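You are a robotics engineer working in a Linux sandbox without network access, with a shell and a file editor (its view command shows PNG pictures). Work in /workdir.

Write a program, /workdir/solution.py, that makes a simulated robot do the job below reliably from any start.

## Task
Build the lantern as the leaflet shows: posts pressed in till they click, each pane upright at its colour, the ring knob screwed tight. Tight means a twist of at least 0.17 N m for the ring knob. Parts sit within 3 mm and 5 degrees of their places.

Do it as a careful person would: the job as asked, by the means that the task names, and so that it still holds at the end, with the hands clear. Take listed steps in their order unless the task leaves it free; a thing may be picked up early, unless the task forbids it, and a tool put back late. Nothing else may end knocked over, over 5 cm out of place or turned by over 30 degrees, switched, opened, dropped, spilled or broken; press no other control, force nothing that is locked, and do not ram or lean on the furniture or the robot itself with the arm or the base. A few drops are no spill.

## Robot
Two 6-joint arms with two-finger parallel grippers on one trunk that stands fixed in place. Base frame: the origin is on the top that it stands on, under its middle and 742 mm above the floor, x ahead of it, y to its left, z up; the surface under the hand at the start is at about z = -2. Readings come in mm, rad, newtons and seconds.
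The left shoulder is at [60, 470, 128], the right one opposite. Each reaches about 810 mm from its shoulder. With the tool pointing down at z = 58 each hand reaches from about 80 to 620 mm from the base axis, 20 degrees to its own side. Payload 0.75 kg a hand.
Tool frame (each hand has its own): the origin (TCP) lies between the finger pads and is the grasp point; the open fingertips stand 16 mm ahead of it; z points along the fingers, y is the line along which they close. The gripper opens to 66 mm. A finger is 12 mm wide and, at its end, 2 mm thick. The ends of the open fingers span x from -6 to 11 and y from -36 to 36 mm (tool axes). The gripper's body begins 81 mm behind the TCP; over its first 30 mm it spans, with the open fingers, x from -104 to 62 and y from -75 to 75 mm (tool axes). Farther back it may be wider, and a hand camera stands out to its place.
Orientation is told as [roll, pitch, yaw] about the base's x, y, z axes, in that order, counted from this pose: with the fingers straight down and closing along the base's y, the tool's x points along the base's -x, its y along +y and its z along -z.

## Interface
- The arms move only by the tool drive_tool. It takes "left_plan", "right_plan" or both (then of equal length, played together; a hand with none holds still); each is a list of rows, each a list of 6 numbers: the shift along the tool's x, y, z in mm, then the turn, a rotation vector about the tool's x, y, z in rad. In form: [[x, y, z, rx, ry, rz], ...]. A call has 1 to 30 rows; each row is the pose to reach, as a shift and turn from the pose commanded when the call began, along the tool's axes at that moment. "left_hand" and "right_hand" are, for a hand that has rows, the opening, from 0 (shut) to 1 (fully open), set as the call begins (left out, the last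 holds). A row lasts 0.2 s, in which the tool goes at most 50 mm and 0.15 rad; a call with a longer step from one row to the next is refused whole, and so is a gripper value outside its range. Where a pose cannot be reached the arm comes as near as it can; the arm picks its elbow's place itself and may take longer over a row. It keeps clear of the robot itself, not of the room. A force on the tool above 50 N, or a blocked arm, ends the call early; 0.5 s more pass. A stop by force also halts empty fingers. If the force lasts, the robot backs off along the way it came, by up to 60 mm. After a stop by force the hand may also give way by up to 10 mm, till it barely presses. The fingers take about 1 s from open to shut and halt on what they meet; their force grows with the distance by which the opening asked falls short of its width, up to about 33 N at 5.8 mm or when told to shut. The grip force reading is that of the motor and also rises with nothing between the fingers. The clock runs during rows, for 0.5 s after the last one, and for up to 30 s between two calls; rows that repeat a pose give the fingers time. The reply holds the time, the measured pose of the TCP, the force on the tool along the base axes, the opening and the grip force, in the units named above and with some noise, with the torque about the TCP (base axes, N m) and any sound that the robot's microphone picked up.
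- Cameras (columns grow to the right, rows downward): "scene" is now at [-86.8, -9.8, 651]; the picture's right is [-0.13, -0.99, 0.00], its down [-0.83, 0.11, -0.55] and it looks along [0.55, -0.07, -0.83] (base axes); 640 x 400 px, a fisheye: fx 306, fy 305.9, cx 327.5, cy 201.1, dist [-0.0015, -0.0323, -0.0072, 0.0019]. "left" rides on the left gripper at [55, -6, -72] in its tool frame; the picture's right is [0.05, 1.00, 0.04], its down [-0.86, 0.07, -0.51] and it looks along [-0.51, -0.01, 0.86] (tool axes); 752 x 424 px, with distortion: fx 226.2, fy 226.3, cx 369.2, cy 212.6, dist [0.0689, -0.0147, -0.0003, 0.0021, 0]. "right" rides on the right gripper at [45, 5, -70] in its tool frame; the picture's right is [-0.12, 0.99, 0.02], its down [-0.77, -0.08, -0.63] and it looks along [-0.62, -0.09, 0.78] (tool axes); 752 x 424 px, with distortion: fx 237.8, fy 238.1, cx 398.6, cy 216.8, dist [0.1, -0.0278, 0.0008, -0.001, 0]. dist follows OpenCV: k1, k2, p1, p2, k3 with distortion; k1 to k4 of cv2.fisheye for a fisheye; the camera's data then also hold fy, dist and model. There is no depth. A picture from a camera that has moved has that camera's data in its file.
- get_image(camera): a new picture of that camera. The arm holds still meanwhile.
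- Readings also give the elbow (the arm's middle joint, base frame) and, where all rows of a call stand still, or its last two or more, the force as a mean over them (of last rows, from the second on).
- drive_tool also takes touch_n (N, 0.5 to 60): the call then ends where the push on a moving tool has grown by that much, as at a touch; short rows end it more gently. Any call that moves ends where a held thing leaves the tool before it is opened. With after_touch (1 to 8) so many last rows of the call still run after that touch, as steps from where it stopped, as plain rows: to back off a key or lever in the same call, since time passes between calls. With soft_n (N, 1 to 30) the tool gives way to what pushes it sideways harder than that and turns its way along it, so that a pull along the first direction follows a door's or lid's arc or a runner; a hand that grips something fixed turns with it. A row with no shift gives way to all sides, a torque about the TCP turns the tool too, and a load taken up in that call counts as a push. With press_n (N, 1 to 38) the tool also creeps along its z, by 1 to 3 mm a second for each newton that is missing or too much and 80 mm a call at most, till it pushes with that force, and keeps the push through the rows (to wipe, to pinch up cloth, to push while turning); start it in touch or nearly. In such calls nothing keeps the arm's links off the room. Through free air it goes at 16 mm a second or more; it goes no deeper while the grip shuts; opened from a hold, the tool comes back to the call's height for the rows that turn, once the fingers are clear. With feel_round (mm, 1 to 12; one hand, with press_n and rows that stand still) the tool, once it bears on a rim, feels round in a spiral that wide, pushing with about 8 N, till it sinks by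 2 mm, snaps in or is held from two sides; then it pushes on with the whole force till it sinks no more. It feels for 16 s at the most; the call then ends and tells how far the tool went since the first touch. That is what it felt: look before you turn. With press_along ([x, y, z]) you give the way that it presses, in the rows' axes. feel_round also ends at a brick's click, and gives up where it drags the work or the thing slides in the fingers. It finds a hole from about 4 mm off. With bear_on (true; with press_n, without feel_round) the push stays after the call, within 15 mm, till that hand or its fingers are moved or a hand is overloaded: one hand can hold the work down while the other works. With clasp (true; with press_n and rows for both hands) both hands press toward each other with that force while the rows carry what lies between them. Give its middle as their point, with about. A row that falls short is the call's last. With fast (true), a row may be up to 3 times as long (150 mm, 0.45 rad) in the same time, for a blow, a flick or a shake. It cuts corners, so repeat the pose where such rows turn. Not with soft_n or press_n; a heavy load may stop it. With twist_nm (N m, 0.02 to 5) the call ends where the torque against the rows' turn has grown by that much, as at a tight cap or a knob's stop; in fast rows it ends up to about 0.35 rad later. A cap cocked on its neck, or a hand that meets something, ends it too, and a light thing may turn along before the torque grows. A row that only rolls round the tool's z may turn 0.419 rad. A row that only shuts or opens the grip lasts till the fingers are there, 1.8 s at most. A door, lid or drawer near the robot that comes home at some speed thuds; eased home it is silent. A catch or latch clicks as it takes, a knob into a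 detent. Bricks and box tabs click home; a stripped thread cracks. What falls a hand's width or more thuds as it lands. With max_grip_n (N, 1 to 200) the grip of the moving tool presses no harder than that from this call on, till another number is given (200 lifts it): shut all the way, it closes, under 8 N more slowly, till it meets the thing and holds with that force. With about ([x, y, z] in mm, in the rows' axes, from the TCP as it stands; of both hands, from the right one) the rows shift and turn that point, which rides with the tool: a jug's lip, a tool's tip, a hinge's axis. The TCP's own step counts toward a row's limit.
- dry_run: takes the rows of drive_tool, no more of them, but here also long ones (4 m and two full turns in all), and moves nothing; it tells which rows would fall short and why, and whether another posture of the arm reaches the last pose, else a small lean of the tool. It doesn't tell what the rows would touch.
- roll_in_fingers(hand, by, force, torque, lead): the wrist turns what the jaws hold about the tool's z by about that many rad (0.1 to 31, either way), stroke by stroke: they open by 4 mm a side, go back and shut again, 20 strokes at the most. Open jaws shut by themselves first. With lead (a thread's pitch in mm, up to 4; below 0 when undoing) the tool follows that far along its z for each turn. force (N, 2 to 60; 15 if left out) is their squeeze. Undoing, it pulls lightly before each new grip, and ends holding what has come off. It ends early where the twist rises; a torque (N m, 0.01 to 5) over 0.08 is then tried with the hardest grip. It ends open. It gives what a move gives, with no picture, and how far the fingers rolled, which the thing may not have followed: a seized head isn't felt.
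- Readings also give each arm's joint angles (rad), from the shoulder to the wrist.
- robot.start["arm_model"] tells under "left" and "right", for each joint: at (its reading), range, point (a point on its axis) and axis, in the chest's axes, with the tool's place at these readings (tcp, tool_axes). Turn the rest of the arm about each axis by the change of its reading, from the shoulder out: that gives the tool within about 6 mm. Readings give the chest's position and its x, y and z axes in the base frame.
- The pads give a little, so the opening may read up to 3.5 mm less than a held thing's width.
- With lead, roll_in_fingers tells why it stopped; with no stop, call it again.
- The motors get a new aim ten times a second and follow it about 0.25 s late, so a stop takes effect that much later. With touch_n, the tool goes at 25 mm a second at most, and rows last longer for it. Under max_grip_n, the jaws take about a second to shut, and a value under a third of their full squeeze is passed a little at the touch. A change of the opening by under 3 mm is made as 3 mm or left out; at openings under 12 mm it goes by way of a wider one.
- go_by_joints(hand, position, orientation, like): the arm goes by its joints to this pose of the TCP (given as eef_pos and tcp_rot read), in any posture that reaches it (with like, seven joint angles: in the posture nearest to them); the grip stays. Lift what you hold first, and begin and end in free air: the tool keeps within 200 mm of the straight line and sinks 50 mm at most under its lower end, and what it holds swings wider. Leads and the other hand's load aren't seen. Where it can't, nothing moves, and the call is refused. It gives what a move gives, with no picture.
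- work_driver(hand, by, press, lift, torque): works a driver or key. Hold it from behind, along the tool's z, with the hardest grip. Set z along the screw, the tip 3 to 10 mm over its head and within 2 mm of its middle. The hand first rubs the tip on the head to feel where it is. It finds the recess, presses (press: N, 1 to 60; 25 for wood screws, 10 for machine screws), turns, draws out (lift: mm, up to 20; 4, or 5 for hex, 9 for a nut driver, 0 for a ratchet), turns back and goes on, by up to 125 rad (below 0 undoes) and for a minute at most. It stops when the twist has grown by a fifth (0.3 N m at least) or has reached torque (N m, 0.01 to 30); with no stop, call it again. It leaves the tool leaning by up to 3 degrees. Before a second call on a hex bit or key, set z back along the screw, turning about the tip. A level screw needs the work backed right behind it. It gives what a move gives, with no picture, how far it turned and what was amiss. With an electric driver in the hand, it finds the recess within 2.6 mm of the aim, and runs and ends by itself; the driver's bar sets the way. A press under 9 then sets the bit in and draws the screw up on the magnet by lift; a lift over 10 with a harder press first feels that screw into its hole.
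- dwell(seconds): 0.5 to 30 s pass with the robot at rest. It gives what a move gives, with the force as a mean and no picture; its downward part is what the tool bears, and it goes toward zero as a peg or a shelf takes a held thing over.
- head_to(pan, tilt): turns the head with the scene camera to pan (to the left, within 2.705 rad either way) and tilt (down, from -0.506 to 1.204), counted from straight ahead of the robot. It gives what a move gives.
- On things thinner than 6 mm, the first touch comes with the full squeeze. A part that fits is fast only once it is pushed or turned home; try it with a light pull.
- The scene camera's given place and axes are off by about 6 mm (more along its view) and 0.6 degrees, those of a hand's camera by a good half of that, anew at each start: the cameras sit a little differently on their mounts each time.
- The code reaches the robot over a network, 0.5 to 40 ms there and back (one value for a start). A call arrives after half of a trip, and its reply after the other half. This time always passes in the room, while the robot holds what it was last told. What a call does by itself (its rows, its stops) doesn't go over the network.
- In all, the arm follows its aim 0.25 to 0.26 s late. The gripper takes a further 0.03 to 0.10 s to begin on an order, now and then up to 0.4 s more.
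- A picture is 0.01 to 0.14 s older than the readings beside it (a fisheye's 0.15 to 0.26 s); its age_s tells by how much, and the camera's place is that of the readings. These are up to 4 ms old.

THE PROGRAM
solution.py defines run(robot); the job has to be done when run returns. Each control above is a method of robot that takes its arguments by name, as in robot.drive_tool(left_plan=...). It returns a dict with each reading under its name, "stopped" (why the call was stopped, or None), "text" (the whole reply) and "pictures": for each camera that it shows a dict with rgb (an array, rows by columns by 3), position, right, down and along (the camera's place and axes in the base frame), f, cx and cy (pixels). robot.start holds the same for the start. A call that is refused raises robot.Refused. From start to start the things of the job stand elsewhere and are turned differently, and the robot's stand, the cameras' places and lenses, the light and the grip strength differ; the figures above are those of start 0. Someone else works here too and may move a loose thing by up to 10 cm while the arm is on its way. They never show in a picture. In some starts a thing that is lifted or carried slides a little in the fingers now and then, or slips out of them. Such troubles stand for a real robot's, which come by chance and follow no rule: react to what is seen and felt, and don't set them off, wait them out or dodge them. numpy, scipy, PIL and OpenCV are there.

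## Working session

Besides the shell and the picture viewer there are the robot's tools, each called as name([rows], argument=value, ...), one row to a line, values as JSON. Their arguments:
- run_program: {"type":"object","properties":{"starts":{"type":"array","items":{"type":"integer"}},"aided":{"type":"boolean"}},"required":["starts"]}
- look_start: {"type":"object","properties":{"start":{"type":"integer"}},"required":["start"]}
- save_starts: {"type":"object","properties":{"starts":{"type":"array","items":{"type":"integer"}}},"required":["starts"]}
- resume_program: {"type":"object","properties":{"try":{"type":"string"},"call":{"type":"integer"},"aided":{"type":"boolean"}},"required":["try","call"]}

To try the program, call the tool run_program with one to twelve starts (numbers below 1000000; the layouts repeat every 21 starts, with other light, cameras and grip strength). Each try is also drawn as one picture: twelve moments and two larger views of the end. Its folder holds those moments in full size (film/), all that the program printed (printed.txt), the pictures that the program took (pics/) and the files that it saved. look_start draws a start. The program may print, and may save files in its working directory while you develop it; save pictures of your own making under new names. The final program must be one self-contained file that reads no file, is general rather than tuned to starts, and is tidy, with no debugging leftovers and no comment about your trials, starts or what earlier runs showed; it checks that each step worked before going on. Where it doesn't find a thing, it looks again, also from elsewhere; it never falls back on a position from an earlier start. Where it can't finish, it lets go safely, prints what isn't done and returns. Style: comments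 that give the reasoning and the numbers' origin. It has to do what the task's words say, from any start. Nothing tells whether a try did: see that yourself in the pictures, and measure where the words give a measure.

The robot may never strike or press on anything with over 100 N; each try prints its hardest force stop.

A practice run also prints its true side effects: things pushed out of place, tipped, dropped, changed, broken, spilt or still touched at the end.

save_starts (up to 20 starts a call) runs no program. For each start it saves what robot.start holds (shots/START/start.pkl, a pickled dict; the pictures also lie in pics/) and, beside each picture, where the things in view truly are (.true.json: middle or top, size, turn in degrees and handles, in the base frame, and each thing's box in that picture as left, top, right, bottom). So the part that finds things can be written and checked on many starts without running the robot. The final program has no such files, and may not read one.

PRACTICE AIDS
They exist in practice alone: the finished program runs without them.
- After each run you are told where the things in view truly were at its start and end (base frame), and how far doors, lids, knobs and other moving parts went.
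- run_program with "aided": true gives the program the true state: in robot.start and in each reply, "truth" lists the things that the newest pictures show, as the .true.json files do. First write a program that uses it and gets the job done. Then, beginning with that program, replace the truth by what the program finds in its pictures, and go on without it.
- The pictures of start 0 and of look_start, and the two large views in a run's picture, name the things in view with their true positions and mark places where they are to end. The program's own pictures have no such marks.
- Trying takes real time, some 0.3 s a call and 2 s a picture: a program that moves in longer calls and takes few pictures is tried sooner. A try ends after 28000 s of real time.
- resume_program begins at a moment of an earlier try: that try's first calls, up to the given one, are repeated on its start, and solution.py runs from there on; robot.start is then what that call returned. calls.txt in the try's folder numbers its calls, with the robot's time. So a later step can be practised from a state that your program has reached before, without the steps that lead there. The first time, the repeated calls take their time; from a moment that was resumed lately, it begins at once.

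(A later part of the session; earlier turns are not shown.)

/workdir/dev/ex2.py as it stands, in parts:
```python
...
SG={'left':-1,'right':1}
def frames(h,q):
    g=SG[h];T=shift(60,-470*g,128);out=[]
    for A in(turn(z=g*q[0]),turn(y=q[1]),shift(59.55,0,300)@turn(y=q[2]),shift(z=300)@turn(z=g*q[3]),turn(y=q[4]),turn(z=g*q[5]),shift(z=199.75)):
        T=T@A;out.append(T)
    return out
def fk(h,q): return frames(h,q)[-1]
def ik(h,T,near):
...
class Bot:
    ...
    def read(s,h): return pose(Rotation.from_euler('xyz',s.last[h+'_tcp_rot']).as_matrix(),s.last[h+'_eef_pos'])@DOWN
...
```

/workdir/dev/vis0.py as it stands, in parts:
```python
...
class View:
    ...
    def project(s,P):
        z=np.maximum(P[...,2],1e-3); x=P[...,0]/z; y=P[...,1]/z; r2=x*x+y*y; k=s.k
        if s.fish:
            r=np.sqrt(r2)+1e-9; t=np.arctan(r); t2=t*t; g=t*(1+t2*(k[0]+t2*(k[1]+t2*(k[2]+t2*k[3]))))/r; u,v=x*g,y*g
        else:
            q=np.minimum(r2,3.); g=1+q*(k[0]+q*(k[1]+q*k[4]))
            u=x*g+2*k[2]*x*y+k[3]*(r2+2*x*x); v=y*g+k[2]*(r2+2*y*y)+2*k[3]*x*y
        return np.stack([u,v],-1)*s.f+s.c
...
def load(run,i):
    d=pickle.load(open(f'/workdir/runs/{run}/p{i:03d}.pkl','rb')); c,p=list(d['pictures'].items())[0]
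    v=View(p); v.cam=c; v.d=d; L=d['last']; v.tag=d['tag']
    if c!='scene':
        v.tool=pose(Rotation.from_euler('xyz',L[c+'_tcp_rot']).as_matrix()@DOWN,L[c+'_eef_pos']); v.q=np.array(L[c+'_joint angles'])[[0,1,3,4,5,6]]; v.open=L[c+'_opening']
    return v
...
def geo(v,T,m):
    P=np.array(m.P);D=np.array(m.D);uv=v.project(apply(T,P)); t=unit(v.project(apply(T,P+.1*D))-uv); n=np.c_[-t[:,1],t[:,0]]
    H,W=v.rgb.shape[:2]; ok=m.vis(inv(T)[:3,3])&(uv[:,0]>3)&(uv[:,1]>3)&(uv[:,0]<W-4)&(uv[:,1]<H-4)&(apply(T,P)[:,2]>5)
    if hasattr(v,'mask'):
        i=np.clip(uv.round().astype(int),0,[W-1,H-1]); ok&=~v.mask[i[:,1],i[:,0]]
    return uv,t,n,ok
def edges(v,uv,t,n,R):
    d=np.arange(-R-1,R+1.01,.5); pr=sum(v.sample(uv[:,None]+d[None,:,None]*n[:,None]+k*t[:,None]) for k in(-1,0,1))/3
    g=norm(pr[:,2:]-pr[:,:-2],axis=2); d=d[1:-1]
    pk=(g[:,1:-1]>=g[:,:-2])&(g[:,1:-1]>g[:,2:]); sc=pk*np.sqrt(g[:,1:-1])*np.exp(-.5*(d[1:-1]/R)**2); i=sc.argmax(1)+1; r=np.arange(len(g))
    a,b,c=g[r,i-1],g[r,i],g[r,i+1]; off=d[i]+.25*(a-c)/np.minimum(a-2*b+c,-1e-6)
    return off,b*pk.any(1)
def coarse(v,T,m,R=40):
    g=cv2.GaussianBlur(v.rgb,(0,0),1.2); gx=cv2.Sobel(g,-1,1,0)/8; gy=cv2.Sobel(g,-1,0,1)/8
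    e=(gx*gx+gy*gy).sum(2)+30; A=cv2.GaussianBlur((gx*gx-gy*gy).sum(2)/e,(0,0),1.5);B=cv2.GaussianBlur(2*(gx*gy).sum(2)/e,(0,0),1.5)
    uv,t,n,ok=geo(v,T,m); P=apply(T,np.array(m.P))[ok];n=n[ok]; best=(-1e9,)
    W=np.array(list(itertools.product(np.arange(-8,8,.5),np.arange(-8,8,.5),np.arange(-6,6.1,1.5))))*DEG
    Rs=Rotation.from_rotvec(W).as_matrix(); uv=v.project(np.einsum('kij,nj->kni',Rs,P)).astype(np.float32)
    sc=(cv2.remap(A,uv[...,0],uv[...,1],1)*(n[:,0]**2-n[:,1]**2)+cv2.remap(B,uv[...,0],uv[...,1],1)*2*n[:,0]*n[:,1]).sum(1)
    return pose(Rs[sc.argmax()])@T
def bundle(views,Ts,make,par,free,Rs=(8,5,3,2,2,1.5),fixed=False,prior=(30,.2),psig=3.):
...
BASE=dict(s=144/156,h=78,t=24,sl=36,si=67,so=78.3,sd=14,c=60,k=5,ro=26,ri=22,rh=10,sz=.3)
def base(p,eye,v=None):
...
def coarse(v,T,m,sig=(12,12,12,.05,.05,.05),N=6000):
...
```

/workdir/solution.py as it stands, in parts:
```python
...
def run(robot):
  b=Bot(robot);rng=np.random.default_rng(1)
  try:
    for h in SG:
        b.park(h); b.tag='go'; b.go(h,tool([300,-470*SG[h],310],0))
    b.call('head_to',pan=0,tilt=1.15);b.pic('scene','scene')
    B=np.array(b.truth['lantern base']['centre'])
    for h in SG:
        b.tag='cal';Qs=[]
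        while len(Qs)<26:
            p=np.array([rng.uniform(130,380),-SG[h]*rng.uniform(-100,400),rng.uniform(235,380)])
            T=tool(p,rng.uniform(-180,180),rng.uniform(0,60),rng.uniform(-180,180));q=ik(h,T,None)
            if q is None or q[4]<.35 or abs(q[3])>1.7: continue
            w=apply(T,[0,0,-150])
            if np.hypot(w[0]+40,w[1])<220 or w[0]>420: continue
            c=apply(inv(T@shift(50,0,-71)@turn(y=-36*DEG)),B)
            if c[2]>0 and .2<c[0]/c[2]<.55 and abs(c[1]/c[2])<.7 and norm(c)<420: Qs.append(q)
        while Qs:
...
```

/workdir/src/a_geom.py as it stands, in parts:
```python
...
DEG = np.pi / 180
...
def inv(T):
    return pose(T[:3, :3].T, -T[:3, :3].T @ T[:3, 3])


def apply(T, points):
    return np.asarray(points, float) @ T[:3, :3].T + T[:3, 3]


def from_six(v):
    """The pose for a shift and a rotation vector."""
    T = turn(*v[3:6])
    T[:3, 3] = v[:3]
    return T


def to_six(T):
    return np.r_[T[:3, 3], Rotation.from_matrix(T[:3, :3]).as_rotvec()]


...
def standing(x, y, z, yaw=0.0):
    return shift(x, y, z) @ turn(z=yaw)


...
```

run_program(starts=[0,1,3,5,12,23], aided=true)

```text
start 0: the program crashed; ended at 61 s after 62 calls; force stops 0; side effects: none; picture: runs/005_start0/film.png
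truly, at the start (base frame, mm): lantern base middle [220.0, -166.0, 14.0], turned 169.0 degrees; lantern candle middle [339.0, 56.0, 30.0], turned 126.0 degrees; green pane middle [426.0, -14.0, 74.0], turned 9.0 degrees; yellow pane middle [432.0, -55.0, 74.0], turned 9.0 degrees; blue pane middle [439.0, -96.0, 74.0], turned 9.0 degrees; red pane middle [446.0, -137.0, 74.0], turned 9.0 degrees; top frame middle [251.0, 409.0, 4.0], turned 43.0 degrees; copper roof middle [370.0, -455.0, 35.0], turned -18.0 degrees; corner post middle [418.0, 309.0, 88.0], turned 83.0 degrees; corner post middle [413.0, 266.0, 88.0], turned -107.0 degrees; corner post middle [407.0, 223.0, 88.0], turned 83.0 degrees; corner post middle [402.0, 180.0, 88.0], turned 172.0 degrees; ring knob middle [233.0, 157.0, 7.0], turned -30.0 degrees; post holder middle [410.0, 245.0, 9.0], turned -97.0 degrees; pane holder middle [436.0, -77.0, 12.0], turned -81.0 degrees; lantern leaflet middle [622.0, -1.0, 137.0], turned -86.0 degrees
truly, at the end (base frame, mm): lantern base middle [220.0, -166.0, 14.0], turned 169.0 degrees; lantern candle middle [339.0, 56.0, 30.0], turned 126.0 degrees; green pane middle [426.0, -14.0, 74.0], turned 9.0 degrees; yellow pane middle [432.0, -55.0, 74.0], turned 9.0 degrees; blue pane middle [439.0, -96.0, 74.0], turned 9.0 degrees; red pane middle [446.0, -137.0, 74.0], turned 9.0 degrees; top frame middle [251.0, 409.0, 4.0], turned 43.0 degrees; copper roof middle [370.0, -455.0, 35.0], turned -18.0 degrees; corner post middle [418.0, 309.0, 88.0], turned 83.0 degrees; corner post middle [413.0, 266.0, 88.0], turned -107.0 degrees; corner post middle [407.0, 223.0, 88.0], turned 83.0 degrees; corner post middle [402.0, 180.0, 88.0], turned 172.0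 degrees; ring knob middle [233.0, 157.0, 7.0], turned -30.0 degrees; post holder middle [410.0, 245.0, 9.0], turned -97.0 degrees
Traceback (most recent call last):
  File "solution.py", line 180, in run
    b.tag='fingers'; b.line(h,tool([400,-470*SG[h],300],20*SG[h],-25))
                     ~~~~~~^^^^^^^^^^^^^^^^^^^^^^^^^^^^^^^^^^^^^^^^^^^
  File "solution.py", line 132, in line
    return s.path(h,Q[1:]+[Q[-1]]*hold,**k)
           ~~~~~~^^^^^^^^^^^^^^^^^^^^^^^^^^
  File "solution.py", line 115, in path
    C=Q[i:i+30];rows=[[float(x) for x in to_six(inv(s.cmd[h])@fk(h,q))] for q in C]
                                                              ~~^^^^^
  File "solution.py", line 89, in fk
    def fk(h,q): return frames(h,q)[-1]
                        ~~~~~~^^^^^
  File "solution.py", line 86, in frames
    for A in(turn(z=g*q[0]),turn(y=q[1]),shift(59.55,0,300)@turn(y=q[2]),shift(z=300)@turn(z=g*q[3]),turn(y=q[4]),turn(z=g*q[5]),shift(z=199.75)):
                      ~^^^
TypeError: 'NoneType' object is not subscriptable

start 1: the program crashed; ended at 60 s after 62 calls; force stops 0; side effects: none; picture: runs/005_start1/film.png
truly, at the start (base frame, mm): lantern base middle [217.0, -113.0, 14.0], turned -72.0 degrees; lantern candle middle [495.0, 283.0, 32.0], turned -132.0 degrees; green pane middle [431.0, -217.0, 80.0], turned 8.0 degrees; yellow pane middle [437.0, -263.0, 80.0], turned 8.0 degrees; blue pane middle [418.0, -126.0, 80.0], turned 8.0 degrees; red pane middle [424.0, -171.0, 80.0], turned 8.0 degrees; top frame middle [165.0, 279.0, 3.0], turned 104.0 degrees; copper roof middle [467.0, -458.0, 38.0], turned 110.0 degrees; corner post middle [385.0, 167.0, 95.0], turned 175.0 degrees; corner post middle [386.0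, 119.0, 95.0], turned 91.0 degrees; corner post middle [387.0, 71.0, 95.0], turned -90.0 degrees; corner post middle [388.0, 23.0, 95.0], turned 91.0 degrees; ring knob middle [206.0, 63.0, 6.0], turned -66.0 degrees; pane holder middle [428.0, -196.0, 11.0], turned -82.0 degrees; post holder middle [387.0, 95.0, 8.0], turned -89.0 degrees; lantern leaflet middle [610.0, -18.0, 124.0], turned -89.0 degrees
truly, at the end (base frame, mm): lantern base middle [217.0, -113.0, 14.0], turned -72.0 degrees; lantern candle middle [495.0, 283.0, 32.0], turned -132.0 degrees; green pane middle [431.0, -217.0, 80.0], turned 8.0 degrees; yellow pane middle [437.0, -263.0, 80.0], turned 8.0 degrees; blue pane middle [418.0, -126.0, 80.0], turned 8.0 degrees; red pane middle [424.0, -171.0, 80.0], turned 8.0 degrees; top frame middle [165.0, 279.0, 3.0], turned 104.0 degrees; copper roof middle [467.0, -458.0, 38.0], turned 110.0 degrees; corner post middle [385.0, 167.0, 95.0], turned 175.0 degrees; corner post middle [386.0, 119.0, 95.0], turned 91.0 degrees; corner post middle [387.0, 71.0, 95.0], turned -90.0 degrees; corner post middle [388.0, 23.0, 95.0], turned 91.0 degrees; ring knob middle [206.0, 63.0, 6.0], turned -66.0 degrees; pane holder middle [428.0, -196.0, 11.0], turned -82.0 degrees; folded red t-shirt middle [162.0, 779.0, 25.0], turned -87.0 degrees
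Traceback (most recent call last):
  File "solution.py", line 180, in run
    b.tag='fingers'; b.line(h,tool([400,-470*SG[h],300],20*SG[h],-25))
                     ~~~~~~^^^^^^^^^^^^^^^^^^^^^^^^^^^^^^^^^^^^^^^^^^^
  File "solution.py", line 132, in line
    return s.path(h,Q[1:]+[Q[-1]]*hold,**k)
           ~~~~~~^^^^^^^^^^^^^^^^^^^^^^^^^^
  File "solution.py", line 115, in path
    C=Q[i:i+30];rows=[[float(x) for x in to_six(inv(s.cmd[h])@fk(h,q))] for q in C]
                                                              ~~^^^^^
  File "solution.py", line 89, in fk
    def fk(h,q): return frames(h,q)[-1]
                        ~~~~~~^^^^^
  File "solution.py", line 86, in frames
    for A in(turn(z=g*q[0]),turn(y=q[1]),shift(59.55,0,300)@turn(y=q[2]),shift(z=300)@turn(z=g*q[3]),turn(y=q[4]),turn(z=g*q[5]),shift(z=199.75)):
                      ~^^^
TypeError: 'NoneType' object is not subscriptable

start 3: the program crashed; ended at 59 s after 62 calls; force stops 0; side effects: none; picture: runs/005_start3/film.png
truly, at the start (base frame, mm): lantern base middle [211.0, -162.0, 11.0], turned -72.0 degrees; lantern candle middle [211.0, 55.0, 29.0], turned 5.0 degrees; green pane middle [426.0, -147.0, 78.0], turned 9.0 degrees; yellow pane middle [448.0, -285.0, 78.0], turned 9.0 degrees; blue pane middle [440.0, -239.0, 78.0], turned 9.0 degrees; red pane middle [433.0, -193.0, 78.0], turned 9.0 degrees; top frame middle [113.0, 255.0, 0.0], turned 107.0 degrees; copper roof middle [453.0, -465.0, 35.0], turned 90.0 degrees; corner post middle [420.0, 292.0, 93.0], turned 83.0 degrees; corner post middle [414.0, 244.0, 93.0], turned 83.0 degrees; corner post middle [408.0, 196.0, 93.0], turned 83.0 degrees; corner post middle [402.0, 147.0, 93.0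], turned 83.0 degrees; ring knob middle [315.0, 210.0, 3.0], turned 12.0 degrees; folded red t-shirt middle [62.0, 800.0, 22.0], turned -80.0 degrees; pane holder middle [437.0, -218.0, 8.0], turned -81.0 degrees; folded grey t-shirt middle [69.0, 804.0, 2.0], turned -82.0 degrees
truly, at the end (base frame, mm): lantern base middle [211.0, -162.0, 11.0], turned -72.0 degrees; lantern candle middle [211.0, 55.0, 29.0], turned 5.0 degrees; green pane middle [426.0, -147.0, 78.0], turned 9.0 degrees; yellow pane middle [448.0, -285.0, 78.0], turned 9.0 degrees; blue pane middle [440.0, -239.0, 78.0], turned 9.0 degrees; red pane middle [433.0, -193.0, 78.0], turned 9.0 degrees; top frame middle [113.0, 255.0, 0.0], turned 107.0 degrees; copper roof middle [453.0, -465.0, 35.0], turned 90.0 degrees; corner post middle [420.0, 292.0, 93.0], turned 83.0 degrees; corner post middle [414.0, 244.0, 93.0], turned 83.0 degrees; corner post middle [408.0, 196.0, 93.0], turned 83.0 degrees; corner post middle [402.0, 147.0, 93.0], turned 83.0 degrees; ring knob middle [315.0, 210.0, 3.0], turned 12.0 degrees; post holder middle [411.0, 220.0, 5.0], turned -97.0 degrees; pane holder middle [437.0, -218.0, 8.0], turned -81.0 degrees
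Traceback (most recent call last):
  File "solution.py", line 180, in run
    b.tag='fingers'; b.line(h,tool([400,-470*SG[h],300],20*SG[h],-25))
                     ~~~~~~^^^^^^^^^^^^^^^^^^^^^^^^^^^^^^^^^^^^^^^^^^^
  File "solution.py", line 132, in line
    return s.path(h,Q[1:]+[Q[-1]]*hold,**k)
           ~~~~~~^^^^^^^^^^^^^^^^^^^^^^^^^^
  File "solution.py", line 115, in path
    C=Q[i:i+30];rows=[[float(x) for x in to_six(inv(s.cmd[h])@fk(h,q))] for q in C]
                                                              ~~^^^^^
  File "solution.py", line 89, in fk
    def fk(h,q): return frames(h,q)[-1]
                        ~~~~~~^^^^^
  File "solution.py", line 86, in frames
    for A in(turn(z=g*q[0]),turn(y=q[1]),shift(59.55,0,300)@turn(y=q[2]),shift(z=300)@turn(z=g*q[3]),turn(y=q[4]),turn(z=g*q[5]),shift(z=199.75)):
                      ~^^^
TypeError: 'NoneType' object is not subscriptable

start 5: the program crashed; ended at 60 s after 62 calls; force stops 0; side effects: none; picture: runs/005_start5/film.png
truly, at the start (base frame, mm): lantern base middle [201.0, -107.0, 9.0], turned -177.0 degrees; lantern candle middle [304.0, 46.0, 26.0], turned 134.0 degrees; green pane middle [376.0, -233.0, 70.0], turned -2.0 degrees; yellow pane middle [374.0, -275.0, 70.0], turned -2.0 degrees; blue pane middle [373.0, -317.0, 70.0], turned -2.0 degrees; red pane middle [371.0, -360.0, 70.0], turned -2.0 degrees; top frame middle [270.0, 265.0, 0.0], turned 9.0 degrees; copper roof middle [339.0, -587.0, 31.0], turned -21.0 degrees; corner post middle [397.0, 125.0, 84.0], turned -170.0 degrees; corner post middle [400.0, 80.0, 84.0], turned 93.0 degrees; corner post middle [402.0, 36.0, 84.0], turned 93.0 degrees; corner post middle [404.0, -8.0,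 84.0], turned 93.0 degrees; ring knob middle [231.0, 78.0, 2.0], turned -86.0 degrees; post holder middle [401.0, 58.0, 5.0], turned -87.0 degrees; pane holder middle [373.0, -298.0, 7.0], turned -92.0 degrees; lantern leaflet middle [560.0, -125.0, 123.0], turned -93.0 degrees
truly, at the end (base frame, mm): lantern base middle [201.0, -107.0, 9.0], turned -177.0 degrees; lantern candle middle [304.0, 46.0, 26.0], turned 134.0 degrees; green pane middle [376.0, -233.0, 70.0], turned -2.0 degrees; yellow pane middle [374.0, -275.0, 70.0], turned -2.0 degrees; blue pane middle [373.0, -317.0, 70.0], turned -2.0 degrees; red pane middle [371.0, -360.0, 70.0], turned -2.0 degrees; top frame middle [270.0, 265.0, 0.0], turned 9.0 degrees; copper roof middle [339.0, -587.0, 31.0], turned -21.0 degrees; corner post middle [397.0, 125.0, 84.0], turned -170.0 degrees; corner post middle [400.0, 80.0, 84.0], turned 93.0 degrees; corner post middle [402.0, 36.0, 84.0], turned 93.0 degrees; corner post middle [404.0, -8.0, 84.0], turned 93.0 degrees; ring knob middle [231.0, 78.0, 2.0], turned -86.0 degrees; pane holder middle [373.0, -298.0, 7.0], turned -92.0 degrees; folded red t-shirt middle [168.0, 753.0, 22.0], turned -92.0 degrees; folded grey t-shirt middle [175.0, 756.0, 2.0], turned -94.0 degrees
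Traceback (most recent call last):
  File "solution.py", line 180, in run
    b.tag='fingers'; b.line(h,tool([400,-470*SG[h],300],20*SG[h],-25))
                     ~~~~~~^^^^^^^^^^^^^^^^^^^^^^^^^^^^^^^^^^^^^^^^^^^
  File "solution.py", line 132, in line
    return s.path(h,Q[1:]+[Q[-1]]*hold,**k)
           ~~~~~~^^^^^^^^^^^^^^^^^^^^^^^^^^
  File "solution.py", line 115, in path
    C=Q[i:i+30];rows=[[float(x) for x in to_six(inv(s.cmd[h])@fk(h,q))] for q in C]
                                                              ~~^^^^^
  File "solution.py", line 89, in fk
    def fk(h,q): return frames(h,q)[-1]
                        ~~~~~~^^^^^
  File "solution.py", line 86, in frames
    for A in(turn(z=g*q[0]),turn(y=q[1]),shift(59.55,0,300)@turn(y=q[2]),shift(z=300)@turn(z=g*q[3]),turn(y=q[4]),turn(z=g*q[5]),shift(z=199.75)):
                      ~^^^
TypeError: 'NoneType' object is not subscriptable

start 12: the program crashed; ended at 62 s after 62 calls; force stops 0; side effects: none; picture: runs/005_start12/film.png
truly, at the start (base frame, mm): lantern base middle [138.0, -162.0, 13.0], turned -61.0 degrees; lantern candle middle [361.0, -58.0, 31.0], turned -134.0 degrees; green pane middle [411.0, -180.0, 79.0], turned -4.0 degrees; yellow pane middle [404.0, -272.0, 79.0], turned -4.0 degrees; blue pane middle [408.0, -226.0, 79.0], turned -4.0 degrees; red pane middle [415.0, -134.0, 79.0], turned -4.0 degrees; top frame middle [282.0, 418.0, 2.0], turned 39.0 degrees; copper roof middle [327.0, -485.0, 37.0], turned -63.0 degrees; corner post middle [363.0, 267.0, 94.0], turned 78.0 degrees; corner post middle [351.0, 220.0, 94.0], turned -15.0 degrees; corner post middle [339.0, 174.0, 94.0], turned 75.0 degrees; corner post middle [326.0,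 127.0, 94.0], turned 75.0 degrees; ring knob middle [227.0, 97.0, 5.0], turned -27.0 degrees; post holder middle [345.0, 197.0, 7.0], turned -105.0 degrees; pane holder middle [409.0, -205.0, 11.0], turned -94.0 degrees; lantern leaflet middle [587.0, 149.0, 133.0], turned -83.0 degrees
truly, at the end (base frame, mm): lantern base middle [138.0, -162.0, 13.0], turned -61.0 degrees; lantern candle middle [361.0, -58.0, 31.0], turned -134.0 degrees; green pane middle [411.0, -180.0, 79.0], turned -4.0 degrees; yellow pane middle [404.0, -272.0, 79.0], turned -4.0 degrees; blue pane middle [408.0, -226.0, 79.0], turned -4.0 degrees; red pane middle [415.0, -134.0, 79.0], turned -4.0 degrees; top frame middle [282.0, 418.0, 2.0], turned 39.0 degrees; copper roof middle [327.0, -485.0, 37.0], turned -63.0 degrees; corner post middle [363.0, 267.0, 94.0], turned 78.0 degrees; corner post middle [351.0, 220.0, 94.0], turned -15.0 degrees; corner post middle [339.0, 174.0, 94.0], turned 75.0 degrees; corner post middle [326.0, 127.0, 94.0], turned 75.0 degrees; ring knob middle [227.0, 97.0, 5.0], turned -27.0 degrees; post holder middle [345.0, 197.0, 7.0], turned -105.0 degrees; pane holder middle [409.0, -205.0, 11.0], turned -94.0 degrees
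Traceback (most recent call last):
  File "solution.py", line 180, in run
    b.tag='fingers'; b.line(h,tool([400,-470*SG[h],300],20*SG[h],-25))
                     ~~~~~~^^^^^^^^^^^^^^^^^^^^^^^^^^^^^^^^^^^^^^^^^^^
  File "solution.py", line 132, in line
    return s.path(h,Q[1:]+[Q[-1]]*hold,**k)
           ~~~~~~^^^^^^^^^^^^^^^^^^^^^^^^^^
  File "solution.py", line 115, in path
    C=Q[i:i+30];rows=[[float(x) for x in to_six(inv(s.cmd[h])@fk(h,q))] for q in C]
                                                              ~~^^^^^
  File "solution.py", line 89, in fk
    def fk(h,q): return frames(h,q)[-1]
                        ~~~~~~^^^^^
  File "solution.py", line 86, in frames
    for A in(turn(z=g*q[0]),turn(y=q[1]),shift(59.55,0,300)@turn(y=q[2]),shift(z=300)@turn(z=g*q[3]),turn(y=q[4]),turn(z=g*q[5]),shift(z=199.75)):
                      ~^^^
TypeError: 'NoneType' object is not subscriptable

start 23: the program crashed; ended at 58 s after 62 calls; force stops 0; side effects: none; picture: runs/005_start23/film.png
truly, at the start (base frame, mm): lantern base middle [214.0, -148.0, 13.0], turned 175.0 degrees; lantern candle middle [176.0, 11.0, 31.0], turned -14.0 degrees; green pane middle [415.0, -258.0, 77.0], turned 162.0 degrees; yellow pane middle [428.0, -220.0, 77.0], turned 162.0 degrees; blue pane middle [401.0, -301.0, 77.0], turned -18.0 degrees; red pane middle [387.0, -343.0, 77.0], turned -18.0 degrees; top frame middle [177.0, 181.0, 3.0], turned 177.0 degrees; copper roof middle [419.0, -540.0, 36.0], turned 0.0 degrees; corner post middle [443.0, 207.0, 92.0], turned 98.0 degrees; corner post middle [450.0, 161.0, 92.0], turned 98.0 degrees; corner post middle [456.0, 115.0, 92.0], turned 178.0 degrees; corner post middle [463.0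, 69.0, 92.0], turned 9.0 degrees; ring knob middle [436.0, -50.0, 5.0], turned 90.0 degrees; folded red t-shirt middle [277.0, 751.0, 25.0], turned -95.0 degrees; folded grey t-shirt middle [284.0, 753.0, 5.0], turned -97.0 degrees; pane holder middle [408.0, -281.0, 11.0], turned -108.0 degrees
truly, at the end (base frame, mm): lantern base middle [214.0, -148.0, 13.0], turned 175.0 degrees; lantern candle middle [176.0, 11.0, 31.0], turned -14.0 degrees; green pane middle [415.0, -258.0, 77.0], turned 162.0 degrees; yellow pane middle [428.0, -220.0, 77.0], turned 162.0 degrees; blue pane middle [401.0, -301.0, 77.0], turned -18.0 degrees; red pane middle [387.0, -343.0, 77.0], turned -18.0 degrees; top frame middle [177.0, 181.0, 3.0], turned 177.0 degrees; copper roof middle [419.0, -540.0, 36.0], turned 0.0 degrees; corner post middle [443.0, 207.0, 92.0], turned 98.0 degrees; corner post middle [450.0, 161.0, 92.0], turned 98.0 degrees; corner post middle [456.0, 115.0, 92.0], turned 178.0 degrees; corner post middle [463.0, 69.0, 92.0], turned 9.0 degrees; ring knob middle [436.0, -50.0, 5.0], turned 90.0 degrees; pane holder middle [408.0, -281.0, 11.0], turned -108.0 degrees; folded red t-shirt middle [277.0, 751.0, 25.0], turned -95.0 degrees; folded grey t-shirt middle [284.0, 753.0, 5.0], turned -97.0 degrees
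Traceback (most recent call last):
  File "solution.py", line 180, in run
    b.tag='fingers'; b.line(h,tool([400,-470*SG[h],300],20*SG[h],-25))
                     ~~~~~~^^^^^^^^^^^^^^^^^^^^^^^^^^^^^^^^^^^^^^^^^^^
  File "solution.py", line 132, in line
    return s.path(h,Q[1:]+[Q[-1]]*hold,**k)
           ~~~~~~^^^^^^^^^^^^^^^^^^^^^^^^^^
  File "solution.py", line 115, in path
    C=Q[i:i+30];rows=[[float(x) for x in to_six(inv(s.cmd[h])@fk(h,q))] for q in C]
                                                              ~~^^^^^
  File "solution.py", line 89, in fk
    def fk(h,q): return frames(h,q)[-1]
                        ~~~~~~^^^^^
  File "solution.py", line 86, in frames
    for A in(turn(z=g*q[0]),turn(y=q[1]),shift(59.55,0,300)@turn(y=q[2]),shift(z=300)@turn(z=g*q[3]),turn(y=q[4]),turn(z=g*q[5]),shift(z=199.75)):
                      ~^^^
TypeError: 'NoneType' object is not subscriptable
```

```bash
cd /workdir; ls runs; wc runs/*/printed.txt; df -h . | tail -1
```

```text
003_start13
004_start0
005_start0
005_start1
005_start12
005_start23
005_start3
005_start5
  115  1743 10966 runs/004_start0/printed.txt
   21    89  1133 runs/005_start0/printed.txt
   21    89  1133 runs/005_start1/printed.txt
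   21    89  1133 runs/005_start12/printed.txt
   21    89  1133 runs/005_start23/printed.txt
   21    89  1133 runs/005_start3/printed.txt
   21    89  1133 runs/005_start5/printed.txt
  241  2277 17764 total
/dev/vda        252G  1.9G   80G   3% /
```

```bash
cd /workdir; sed -i "s/b.line(h,tool(\[400,-470\*SG\[h\],300\],20\*SG\[h\],-25))/b.line(h,tool([250,-400*SG[h],230],30*SG[h],-12))/; s/while len(Qs)<26:/while len(Qs)<(26 if h=='right' else 0):/" solution.py
```

```text
(no output)
```

run_program(starts=[0,5], aided=true)

```text
start 0: the program ran to its end; ended at 194 s after 220 calls; force stops 0; side effects: none; picture: runs/006_start0/film.png
truly, at the start (base frame, mm): lantern base middle [220.0, -166.0, 14.0], turned 169.0 degrees; lantern candle middle [339.0, 56.0, 30.0], turned 126.0 degrees; green pane middle [426.0, -14.0, 74.0], turned 9.0 degrees; yellow pane middle [432.0, -55.0, 74.0], turned 9.0 degrees; blue pane middle [439.0, -96.0, 74.0], turned 9.0 degrees; red pane middle [446.0, -137.0, 74.0], turned 9.0 degrees; top frame middle [251.0, 409.0, 4.0], turned 43.0 degrees; copper roof middle [370.0, -455.0, 35.0], turned -18.0 degrees; corner post middle [418.0, 309.0, 88.0], turned 83.0 degrees; corner post middle [413.0, 266.0, 88.0], turned -107.0 degrees; corner post middle [407.0, 223.0, 88.0], turned 83.0 degrees; corner post middle [402.0, 180.0, 88.0], turned 172.0 degrees; ring knob middle [233.0, 157.0, 7.0], turned -30.0 degrees; post holder middle [410.0, 245.0, 9.0], turned -97.0 degrees; pane holder middle [436.0, -77.0, 12.0], turned -81.0 degrees; lantern leaflet middle [622.0, -1.0, 137.0], turned -86.0 degrees
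truly, at the end (base frame, mm): lantern base middle [186.0, -235.0, 14.0], turned 166.0 degrees; lantern candle middle [339.0, 56.0, 30.0], turned 126.0 degrees; green pane middle [426.0, -14.0, 74.0], turned 9.0 degrees; yellow pane middle [432.0, -55.0, 74.0], turned 9.0 degrees; blue pane middle [439.0, -96.0, 74.0], turned 9.0 degrees; red pane middle [446.0, -137.0, 74.0], turned 9.0 degrees; top frame middle [251.0, 409.0, 4.0], turned 43.0 degrees; copper roof middle [370.0, -455.0, 35.0], turned -18.0 degrees; corner post middle [418.0, 309.0, 88.0], turned 83.0 degrees; corner post middle [413.0, 266.0, 88.0], turned -107.0 degrees; corner post middle [407.0, 223.0, 88.0], turned 83.0 degrees; corner post middle [402.0, 180.0, 88.0], turned 172.0 degrees; ring knob middle [233.0, 157.0, 7.0], turned -30.0 degrees; pane holder middle [436.0, -77.0, 12.0], turned -81.0 degrees; post holder middle [410.0, 245.0, 9.0], turned -97.0 degrees

start 5: the program ran to its end; ended at 187 s after 220 calls; force stops 0; side effects: none; picture: runs/006_start5/film.png
truly, at the start (base frame, mm): lantern base middle [201.0, -107.0, 9.0], turned -177.0 degrees; lantern candle middle [304.0, 46.0, 26.0], turned 134.0 degrees; green pane middle [376.0, -233.0, 70.0], turned -2.0 degrees; yellow pane middle [374.0, -275.0, 70.0], turned -2.0 degrees; blue pane middle [373.0, -317.0, 70.0], turned -2.0 degrees; red pane middle [371.0, -360.0, 70.0], turned -2.0 degrees; top frame middle [270.0, 265.0, 0.0], turned 9.0 degrees; copper roof middle [339.0, -587.0, 31.0], turned -21.0 degrees; corner post middle [397.0, 125.0, 84.0], turned -170.0 degrees; corner post middle [400.0, 80.0, 84.0], turned 93.0 degrees; corner post middle [402.0, 36.0, 84.0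], turned 93.0 degrees; corner post middle [404.0, -8.0, 84.0], turned 93.0 degrees; ring knob middle [231.0, 78.0, 2.0], turned -86.0 degrees; post holder middle [401.0, 58.0, 5.0], turned -87.0 degrees; pane holder middle [373.0, -298.0, 7.0], turned -92.0 degrees; lantern leaflet middle [560.0, -125.0, 123.0], turned -93.0 degrees
truly, at the end (base frame, mm): lantern base middle [172.0, -170.0, 9.0], turned -177.0 degrees; lantern candle middle [304.0, 46.0, 26.0], turned 134.0 degrees; green pane middle [376.0, -233.0, 70.0], turned -2.0 degrees; yellow pane middle [374.0, -275.0, 70.0], turned -2.0 degrees; blue pane middle [373.0, -317.0, 70.0], turned -2.0 degrees; red pane middle [371.0, -360.0, 70.0], turned -2.0 degrees; top frame middle [270.0, 265.0, 0.0], turned 9.0 degrees; copper roof middle [339.0, -587.0, 31.0], turned -21.0 degrees; corner post middle [397.0, 125.0, 84.0], turned -170.0 degrees; corner post middle [400.0, 80.0, 84.0], turned 93.0 degrees; corner post middle [402.0, 36.0, 84.0], turned 93.0 degrees; corner post middle [404.0, -8.0, 84.0], turned 93.0 degrees; ring knob middle [231.0, 78.0, 2.0], turned -86.0 degrees; pane holder middle [373.0, -298.0, 7.0], turned -92.0 degrees; post holder middle [401.0, 58.0, 5.0], turned -87.0 degrees; lantern leaflet middle [560.0, -125.0, 123.0], turned -93.0 degrees
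```

```bash
cd /workdir/dev; head -c 1500 ../runs/006_start0/printed.txt; cat > t2.py <<'EOF'
from vis0 import *
exec(open('ex2.py').read())
np.set_printoptions(precision=1)
L=pickle.load(open('../runs/006_start0/log.pkl','rb'));q0=None
for e in L:
    if e['tag'] in('loop','dither','hold','go'):
        q=ik(e['h'],e['read'],e['q'])
        if e['tag']=='loop' and q0 is None:q0=e['qc']
        print(e['tag'],round((e['qc']-q0)[0]*1e3) if q0 is not None else'',(q-e['qc'])*1e3,e['o'][e['h']+'_contact_force'])
EOF
python3 t2.py
```

```text
go  [-5.4 -2.8 20.3  3.  -8.5 -6.6] [-5.4, -0.5, -6.5]
go  [ -0.5 -20.6  32.4   0.5 -17.1   0.7] [-6.9, -15.0, -9.0]
go  [-23.4  11.4  -5.5  19.4   3.5 -14.8] [5.8, 0.5, 5.0]
go  [-3.3  2.4 18.2  4.1 -1.5 -0.2] [-4.5, 0.1, -5.4]
loop 0 [ 1.1 22.2  0.6  0.1 -1.3  5.4] [5.2, 8.3, 1.4]
loop 3 [ 0.7 18.3  3.5 -4.8 -4.8  3.6] [2.2, 4.7, -0.5]
loop 6 [-0.9 15.   8.  -4.1 -7.7 -0.7] [1.0, 1.2, -1.3]
loop 9 [-3.7 11.9 10.6 -1.8 -7.  -7.7] [1.2, 2.1, -1.4]
loop 12 [-3.4  9.6 12.5 -4.7 -7.3 -0.6] [1.1, 1.5, -1.0]
loop 15 [-3.9  5.8 16.8 -3.9 -9.7 -4.6] [0.4, -0.1, -1.7]
loop 18 [-4.7  2.7 18.3 -5.8 -2.8 -7.8] [-2.2, -4.6, -3.1]
loop 21 [-1.2 -0.5 20.8 -4.9 -5.3  2.1] [-2.0, -6.6, -3.0]
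loop 24 [ 0.8  1.8 17.4 -6.1 -0.1  1.6] [-2.6, -6.8, -3.5]
loop 21 [ 3.5  4.8 13.1  0.4  3.5  5. ] [-1.3, -1.7, -1.6]
loop 18 [ 5.   8.1 10.8  0.1  7.5  6.8] [-2.4, -3.9, -2.4]
loop 15 [ 3.2 11.1  6.6  2.4  6.5  8.2] [0.7, 0.2, -1.6]
loop 12 [ 4.8 12.5  6.6  2.3  3.1  5. ] [1.8, 4.7, 0.2]
loop 9 [ 4.1 17.   2.2  1.7  4.9  7.8] [3.6, 7.9, 2.7]
loop 6 [-1.9 18.2  2.5  4.1  1.3 -4.9] [3.6, 7.3, 2.0]
loop 3 [ 0.6 20.3  0.7  3.6  5.6 -0.8] [3.7, 7.8, 1.6]
loop 0 [-0.4 17.3  1.8  4.9  5.2  1.9] [4.9, 7.6, 1.8]
loop -3 [ 3.3 19.7  1.4  1.1  6.1  6.5] [3.9, 8.4, 1.6]
loop -6 [ 2.  20.9  2.   4.1  5.7  0.6] [3.9, 5.4, -0.7]
loop -9 [ 0.4 15.9  6.7  1.9 -2.3 -0.5] [3.7, 7.0, 1.2]
loop -12 [ 2.8 19.5  2.6  1.4  4.8  3.4] [2.0, 4.9, 0.7]
loop -15 [ 1.3 20.9  1.4  6.4  2.   4.4] [4.4, 8.4, 1.2]
loop -18 [ 4.3 23.1 -2.2  3.   6.9  1.4] [3.7, 8.0, 1.1]
loop -21 [ 0.8 21.8 -2.   7.5  6.2 -0.4] [4.6, 8.2, 2.7]
loop -24 [ 0.5 18.5  1.6  7.7  3.3  0.1] [4.2, 7.9, 1.9]
loop -21 [-3.5 13.9  6.4 -1.  -1.2  1.3] [3.2, 4.0, -0.1]
loop -18 [ 2.7 11.2  9.4 -5.2 -5.7  5.8] [3.1, 4.8, 1.2]
loop -15 [ 0.3  8.9 10.5 -1.9 -7.2 -1.7] [1.5, 2.8, -0.3]
loop -12 [ 0.4  5.6 14.  -3.3 -1.6  0.2] [-0.8, -3.5, -2.6]
loop -9 [-1.9  2.9 16.7  0.7 -4.3 -6.3] [-3.2, -4.5, -2.5]
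loop -6 [ 1.9  4.7 14.2 -4.1  1.1  4.8] [-3.5, -7.2, -3.2]
loop -3 [-0.9  3.5 15.7 -1.6 -1.9  1.5] [-3.7, -5.7, -3.2]
loop 0 [-0.9 -0.6 19.6 -1.5 -6.3  0.1] [-1.5, -4.7, -2.3]
loop 3 [-0.   0.2 21.6 -3.6 -3.7 -3.5] [-2.3, -6.7, -3.1]
loop 6 [-0.8 -1.  23.4 -4.4 -7.1  1.6] [-2.5, -5.7, -2.7]
loop 9 [ 0.8 -0.2 22.7 -3.9 -8.  -0.4] [-3.4, -5.6, -3.1]
loop 12 [-0.   3.  17.6 -6.8 -2.7  1.7] [-2.7, -7.3, -3.6]
loop 15 [-2.  -0.2 19.9 -2.5 -7.  -0.3] [-2.5, -6.5, -3.0]
loop 18 [ 1.7  2.4 13.6 -5.4  0.9  3.4] [-3.1, -6.6, -3.0]
loop 21 [ 0.6  0.7 15.1 -1.5 -2.1 -1.3] [-2.8, -6.9, -3.2]
loop 24 [-2.2  0.4 14.2 -3.4  2.4 -5.3] [-3.4, -6.7, -2.8]
dither 7 [ 2.5 10.2 14.7 -3.7 -1.3  7.5] [0.9, -0.1, -2.3]
dither 9 [ 1.6 10.4 13.1 -2.1 -2.5  4.5] [1.8, 1.7, -0.2]
dither -5 [ 5.4 13.4 10.8 -3.6 -2.1  6.2] [0.6, 1.6, -0.7]
dither -13 [ 4.  13.2 12.4  0.8 -0.1  4.4] [0.9, 0.5, -1.8]
dither 4 [ 3.8 12.7  6.1 -1.2  2.5  5. ] [0.6, 0.2, 0.0]
dither -5 [-1.4 16.2 16.3 -0.2 -4.1 -1.2] [0.6, 3.5, -3.6]
hold -5 [-1.4 16.2 16.3 -0.2 -4.1 -1.2] [1.5, 2.3, -4.1]
hold -5 [-1.4 16.2 16.3 -0.2 -4.1 -1.2] [1.3, 1.9, -4.0]
hold -5 [-1.4 16.2 16.3 -0.2 -4.1 -1.2] [1.4, 2.8, -4.0]
hold -5 [ -2.2  12.9  28.7  -1.1 -10.1   4.3] [0.1, 1.1, -4.9]
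hold -1091 [-1.6 15.3 16.1 -0.  -8.5 -1.6] [1.8, 0.3, -4.1]
```

```bash
cd /workdir/dev; cat > t3.py <<'EOF'
from vis0 import *
import glob,sys
BASE.update(sl=34.8,si=65.8,so=77.9,sd=13.6,c=59.8,k=5.3,ro=24.9,ri=20.9,rh=10.2)
for run in sys.argv[1:]:
    out=[];Tp=None
    for i in range(len(glob.glob(f'../runs/{run}/p*.pkl'))):
        v=load(run,i)
        if v.cam=='scene':
            t=[t for t in v.d['truth'] if t['name']=='lantern base'][0]; s=t['size'][0]/156; p={**BASE,'s':s}
            B=standing(*t['centre'][:2],t['foot_top_z'][0]+24*s,t['yaw']*DEG); continue
        if v.tag not in('cal','loop','press'): continue
        T=coarse(v,inv(v.T)@B,base(p,None)) if v.tag=='cal' or v.tag!=out[-1]['tag'] else inv(v.T)@Tp
        (T,),_,st=bundle([v],[T],base,p,[],Rs=(5,4,3,2,2,1.5,1.5)); Tp=v.T@T
        m=base(p,None);uv,t,n,ok=geo(v,T,m);off,g=edges(v,uv[ok],t[ok],n[ok],1.5);w=np.minimum(g/25,1)**2/(1+(off/.5)**2)**2
        J=np.array([((v.project(apply(T@from_six(e*1e-4),m.P[ok]))-uv[ok])*n[ok]).sum(1)/1e-4 for e in np.eye(6)]).T
        out.append(dict(i=i,tag=v.tag,h=v.cam,T=T,B=B,cam=v.T,tool=v.tool,q=v.q,qc=v.d['qc'][v.cam],st=st[0],H=J.T@(J*w[:,None]),F=v.d['last'][v.cam+'_contact_force']))
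    pickle.dump(out,open(f'/tmp/{run}.pkl','wb')); print(run,[round(o['st'][1]/o['st'][0],1) for o in out])
EOF
export OMP_NUM_THREADS=1 OPENBLAS_NUM_THREADS=1; python3 t3.py 005_start0 005_start1 005_start3 006_start0 & python3 t3.py 005_start5 005_start12 005_start23 006_start5; wait
cat > t4.py <<'EOF'
from vis0 import *
exec(open('ex2.py').read())
from scipy.optimize import least_squares
AX=[2,1,1,2,1,2]
def jac(h,q,p):
    F=frames(h,q);g=SG[h];A=np.array([F[i][:3,AX[i]]*(g if AX[i]==2 else 1) for i in range(6)]);return np.array([np.cross(A[i],p-F[i][:3,3]) for i in range(6)]).T,A.T
def grav(h,q):
    F=frames(h,q);t=np.zeros(6)
    for k,m,c in[(1,.8,(15,0,200)),(2,.35,(0,0,100)),(3,.4,(0,0,-50)),(5,.8,(0,0,75))]:
        t[:k+1]+=-jac(h,q,apply(F[k],c))[0][2,:k+1]*m*9.81e-3
    return t
if __name__=='__main__':
  for run in '005_start0 005_start1 005_start3 005_start5 005_start12 005_start23 006_start0 006_start5'.split():
    O=[o for o in pickle.load(open(f'/tmp/{run}.pkl','rb')) if o['tag']=='cal' and o['st'][1]>.75*o['st'][0]];h=O[0]['h']
    X=from_six(np.mean([to_six(inv(o['tool'])@o['cam']) for o in O],0))
    for o in O: o['qq']=ik(h,o['cam']@inv(X),o['q']);o['g']=grav(h,o['qq']);o['L']=np.linalg.cholesky(np.linalg.inv(np.linalg.inv(o['H'])*.4**2+np.diag([.2,.2,.2,.001,.001,.001])**2)).T
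    def err(x): return np.array([to_six(inv(o['T'])@inv(fk(h,o['qq']+x[:6]*1e-3+np.r_[0,x[6:10],0]*1e-3*o['g'])@X@from_six(x[10:16]*[1,1,1,1e-3,1e-3,1e-3]))@o['B']@standing(*x[16:19],x[19]*1e-3))+np.r_[inv(o['T'])[:3,3]*x[20]*1e-3,0,0,0] for o in O])
    sg=np.r_[[30]*6,[20,20,40,40],[3]*3,[8]*3,.4,.4,.4,6,3]
    r=least_squares(lambda x:np.r_[np.concatenate([o['L']@e for o,e in zip(O,err(x))]),x/sg],np.zeros(21),loss='soft_l1');x=r.x
    np.set_printoptions(precision=1)
    print(run,len(O),'off',x[:6],'sag',x[6:10],'cam',x[10:16],x[16:],'res',np.median(abs(err(x)),0)*[1,1,1,1e3,1e3,1e3])
EOF
python3 t4.py
```

```text
005_start5 [1.0, 1.0, 1.0, 1.0, 1.0, 0.9, 0.9, 0.9, 1.0, 0.9, 0.9, 0.9, 1.0, 0.9, 1.0, 0.9, 1.0, 1.0, 0.9, 1.0, 1.0, 1.0, 1.0, 0.9, 1.0, 0.9]
005_start12 [0.9, 0.9, 1.0, 0.9, 0.9, 0.9, 0.9, 0.8, 0.9, 0.9, 0.9, 0.9, 0.9, 1.0, 0.9, 0.9, 1.0, 0.9, 0.9, 0.9, 0.9, 0.9, 0.9, 0.9, 0.9, 1.0]
005_start23 [1.0, 1.0, 0.9, 0.6, 0.9, 1.0, 1.0, 1.0, 0.8, 0.7, 0.9, 1.0, 0.8, 1.0, 0.9, 0.8, 1.0, 0.9, 0.9, 0.9, 1.0, 0.9, 1.0, 0.9, 1.0, 1.0]
006_start5 [0.9, 1.0, 0.9, 1.0, 1.0, 1.0, 1.0, 1.0, 1.0, 1.0, 0.8, 1.0, 1.0, 1.0, 0.9, 0.9, 1.0, 1.0, 1.0, 1.0, 1.0, 0.9, 0.9, 0.9, 1.0, 0.8, 0.9, 1.0, 1.0, 1.0, 1.0, 1.0, 1.0, 1.0, 1.0, 0.9, 1.0, 1.0, 0.9, 1.0, 1.0, 0.9, 1.0, 1.0, 0.9, 0.9, 1.0, 0.4, 0.4, 0.4, 0.4, 0.4, 0.4, 0.4, 0.4]
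005_start0 [1.0, 0.9, 1.0, 1.0, 0.8, 0.7, 1.0, 1.0, 0.9, 1.0, 1.0, 0.9, 0.9, 0.9, 1.0, 1.0, 0.9, 1.0, 0.9, 1.0, 1.0, 1.0, 0.8, 0.8, 1.0, 0.9]
005_start1 [1.0, 0.9, 0.9, 0.8, 0.9, 0.9, 1.0, 0.9, 1.0, 1.0, 0.9, 0.8, 1.0, 0.8, 0.7, 0.8, 0.9, 1.0, 0.9, 0.8, 0.9, 1.0, 0.9, 1.0, 1.0, 1.0]
005_start3 [0.9, 0.9, 1.0, 0.9, 0.8, 0.8, 1.0, 0.9, 0.9, 0.9, 0.8, 1.0, 1.0, 0.9, 0.9, 1.0, 1.0, 0.9, 0.7, 1.0, 1.0, 0.9, 1.0, 0.9, 1.0, 0.8]
006_start0 [0.9, 0.9, 1.0, 1.0, 0.9, 0.9, 1.0, 0.9, 0.8, 1.0, 0.9, 1.0, 1.0, 0.7, 0.9, 0.9, 0.8, 0.9, 0.9, 0.8, 0.9, 0.6, 0.8, 1.0, 1.0, 1.0, 0.9, 0.9, 0.9, 0.9, 0.9, 0.9, 1.0, 0.9, 0.9, 0.9, 0.9, 0.9, 0.9, 0.9, 0.9, 1.0, 0.9, 1.0, 1.0, 0.9, 0.9, 0.4, 0.4, 0.4, 0.4, 0.4, 0.3, 0.2, 0.1]
005_start0 25 off [ -1.5  -8.4 -20.   16.3  -5.6  29.8] sag [ 0.1  3.7 17.1 -2. ] cam [ 0.4  2.8  2.9 -4.1  3.8  0.4] [ 0.  -0.1  3.1 -2.5  5. ] res [0.7 0.4 0.5 2.  3.6 1.6]
005_start1 25 off [-13.4  -1.8  11.8  39.2  -1.8 -34.7] sag [ 0.3 -1.9  2.   1. ] cam [ 2.5  2.7 -5.9  3.1 -6.2 -2.3] [ 0.4 -0.  -0.3  2.  -0.2] res [0.2 0.2 0.2 2.8 1.1 0.6]
005_start3 25 off [-11.   -1.    1.8  33.6   7.    9.5] sag [ 0.1 -1.4  8.7  8.1] cam [ 0.5 -1.1 -4.3 -5.5 -2.1 -2.6] [ 0.4  0.   0.2 -6.   3.4] res [0.4 0.5 0.3 1.3 1.  1.4]
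005_start5 26 off [ 11.3  -2.1  -0.1  30.2 -60.7 -52.2] sag [ 0.3 -0.1  7.9  2.3] cam [ 0.8  0.9 -2.8 -4.2  4.3  6.2] [ -0.1   5.1   0.1 -18.5   0.1] res [0.2 0.2 0.3 1.2 1.2 0.7]
005_start12 26 off [-4.1 11.7 15.2  0.1 10.6 50.6] sag [-0.4 -3.3 -0.4  7.3] cam [-0.4 -5.2 -2.5 -8.6  3.2  0.7] [-0.2  0.1 -1.2  1.4  4.7] res [0.2 0.3 0.5 3.4 1.4 0.8]
005_start23 24 off [-14.9   3.8  -4.4  32.   19.7 -51.1] sag [ 0.1  0.1  2.4 -1.2] cam [ 0.7 -0.3  0.5  0.4  2.1  3.8] [-0.1  0.7  0.   6.   2.7] res [0.3 0.2 0.2 1.5 2.3 0.6]
006_start0 24 off [ 10.3   4.6  -2.6 -22.9 -10.3  39.5] sag [-0.   0.4  9.1 10.8] cam [ 2.2  0.7 10.   0.5 -2.2 -0.2] [-0.1  0.  -1.4  8.9 13. ] res [0.6 0.4 0.4 4.1 9.9 0.8]
006_start5 26 off [ 23.5   8.   -4.8 -57.9  -6.6  60. ] sag [-0.3  0.3  4.7  4.9] cam [-1.   0.3  2.1  2.7 -4.1  0.4] [ 0.1  0.8 -1.2  6.7  3.5] res [0.2 0.2 0.1 3.  2.5 0.5]
```

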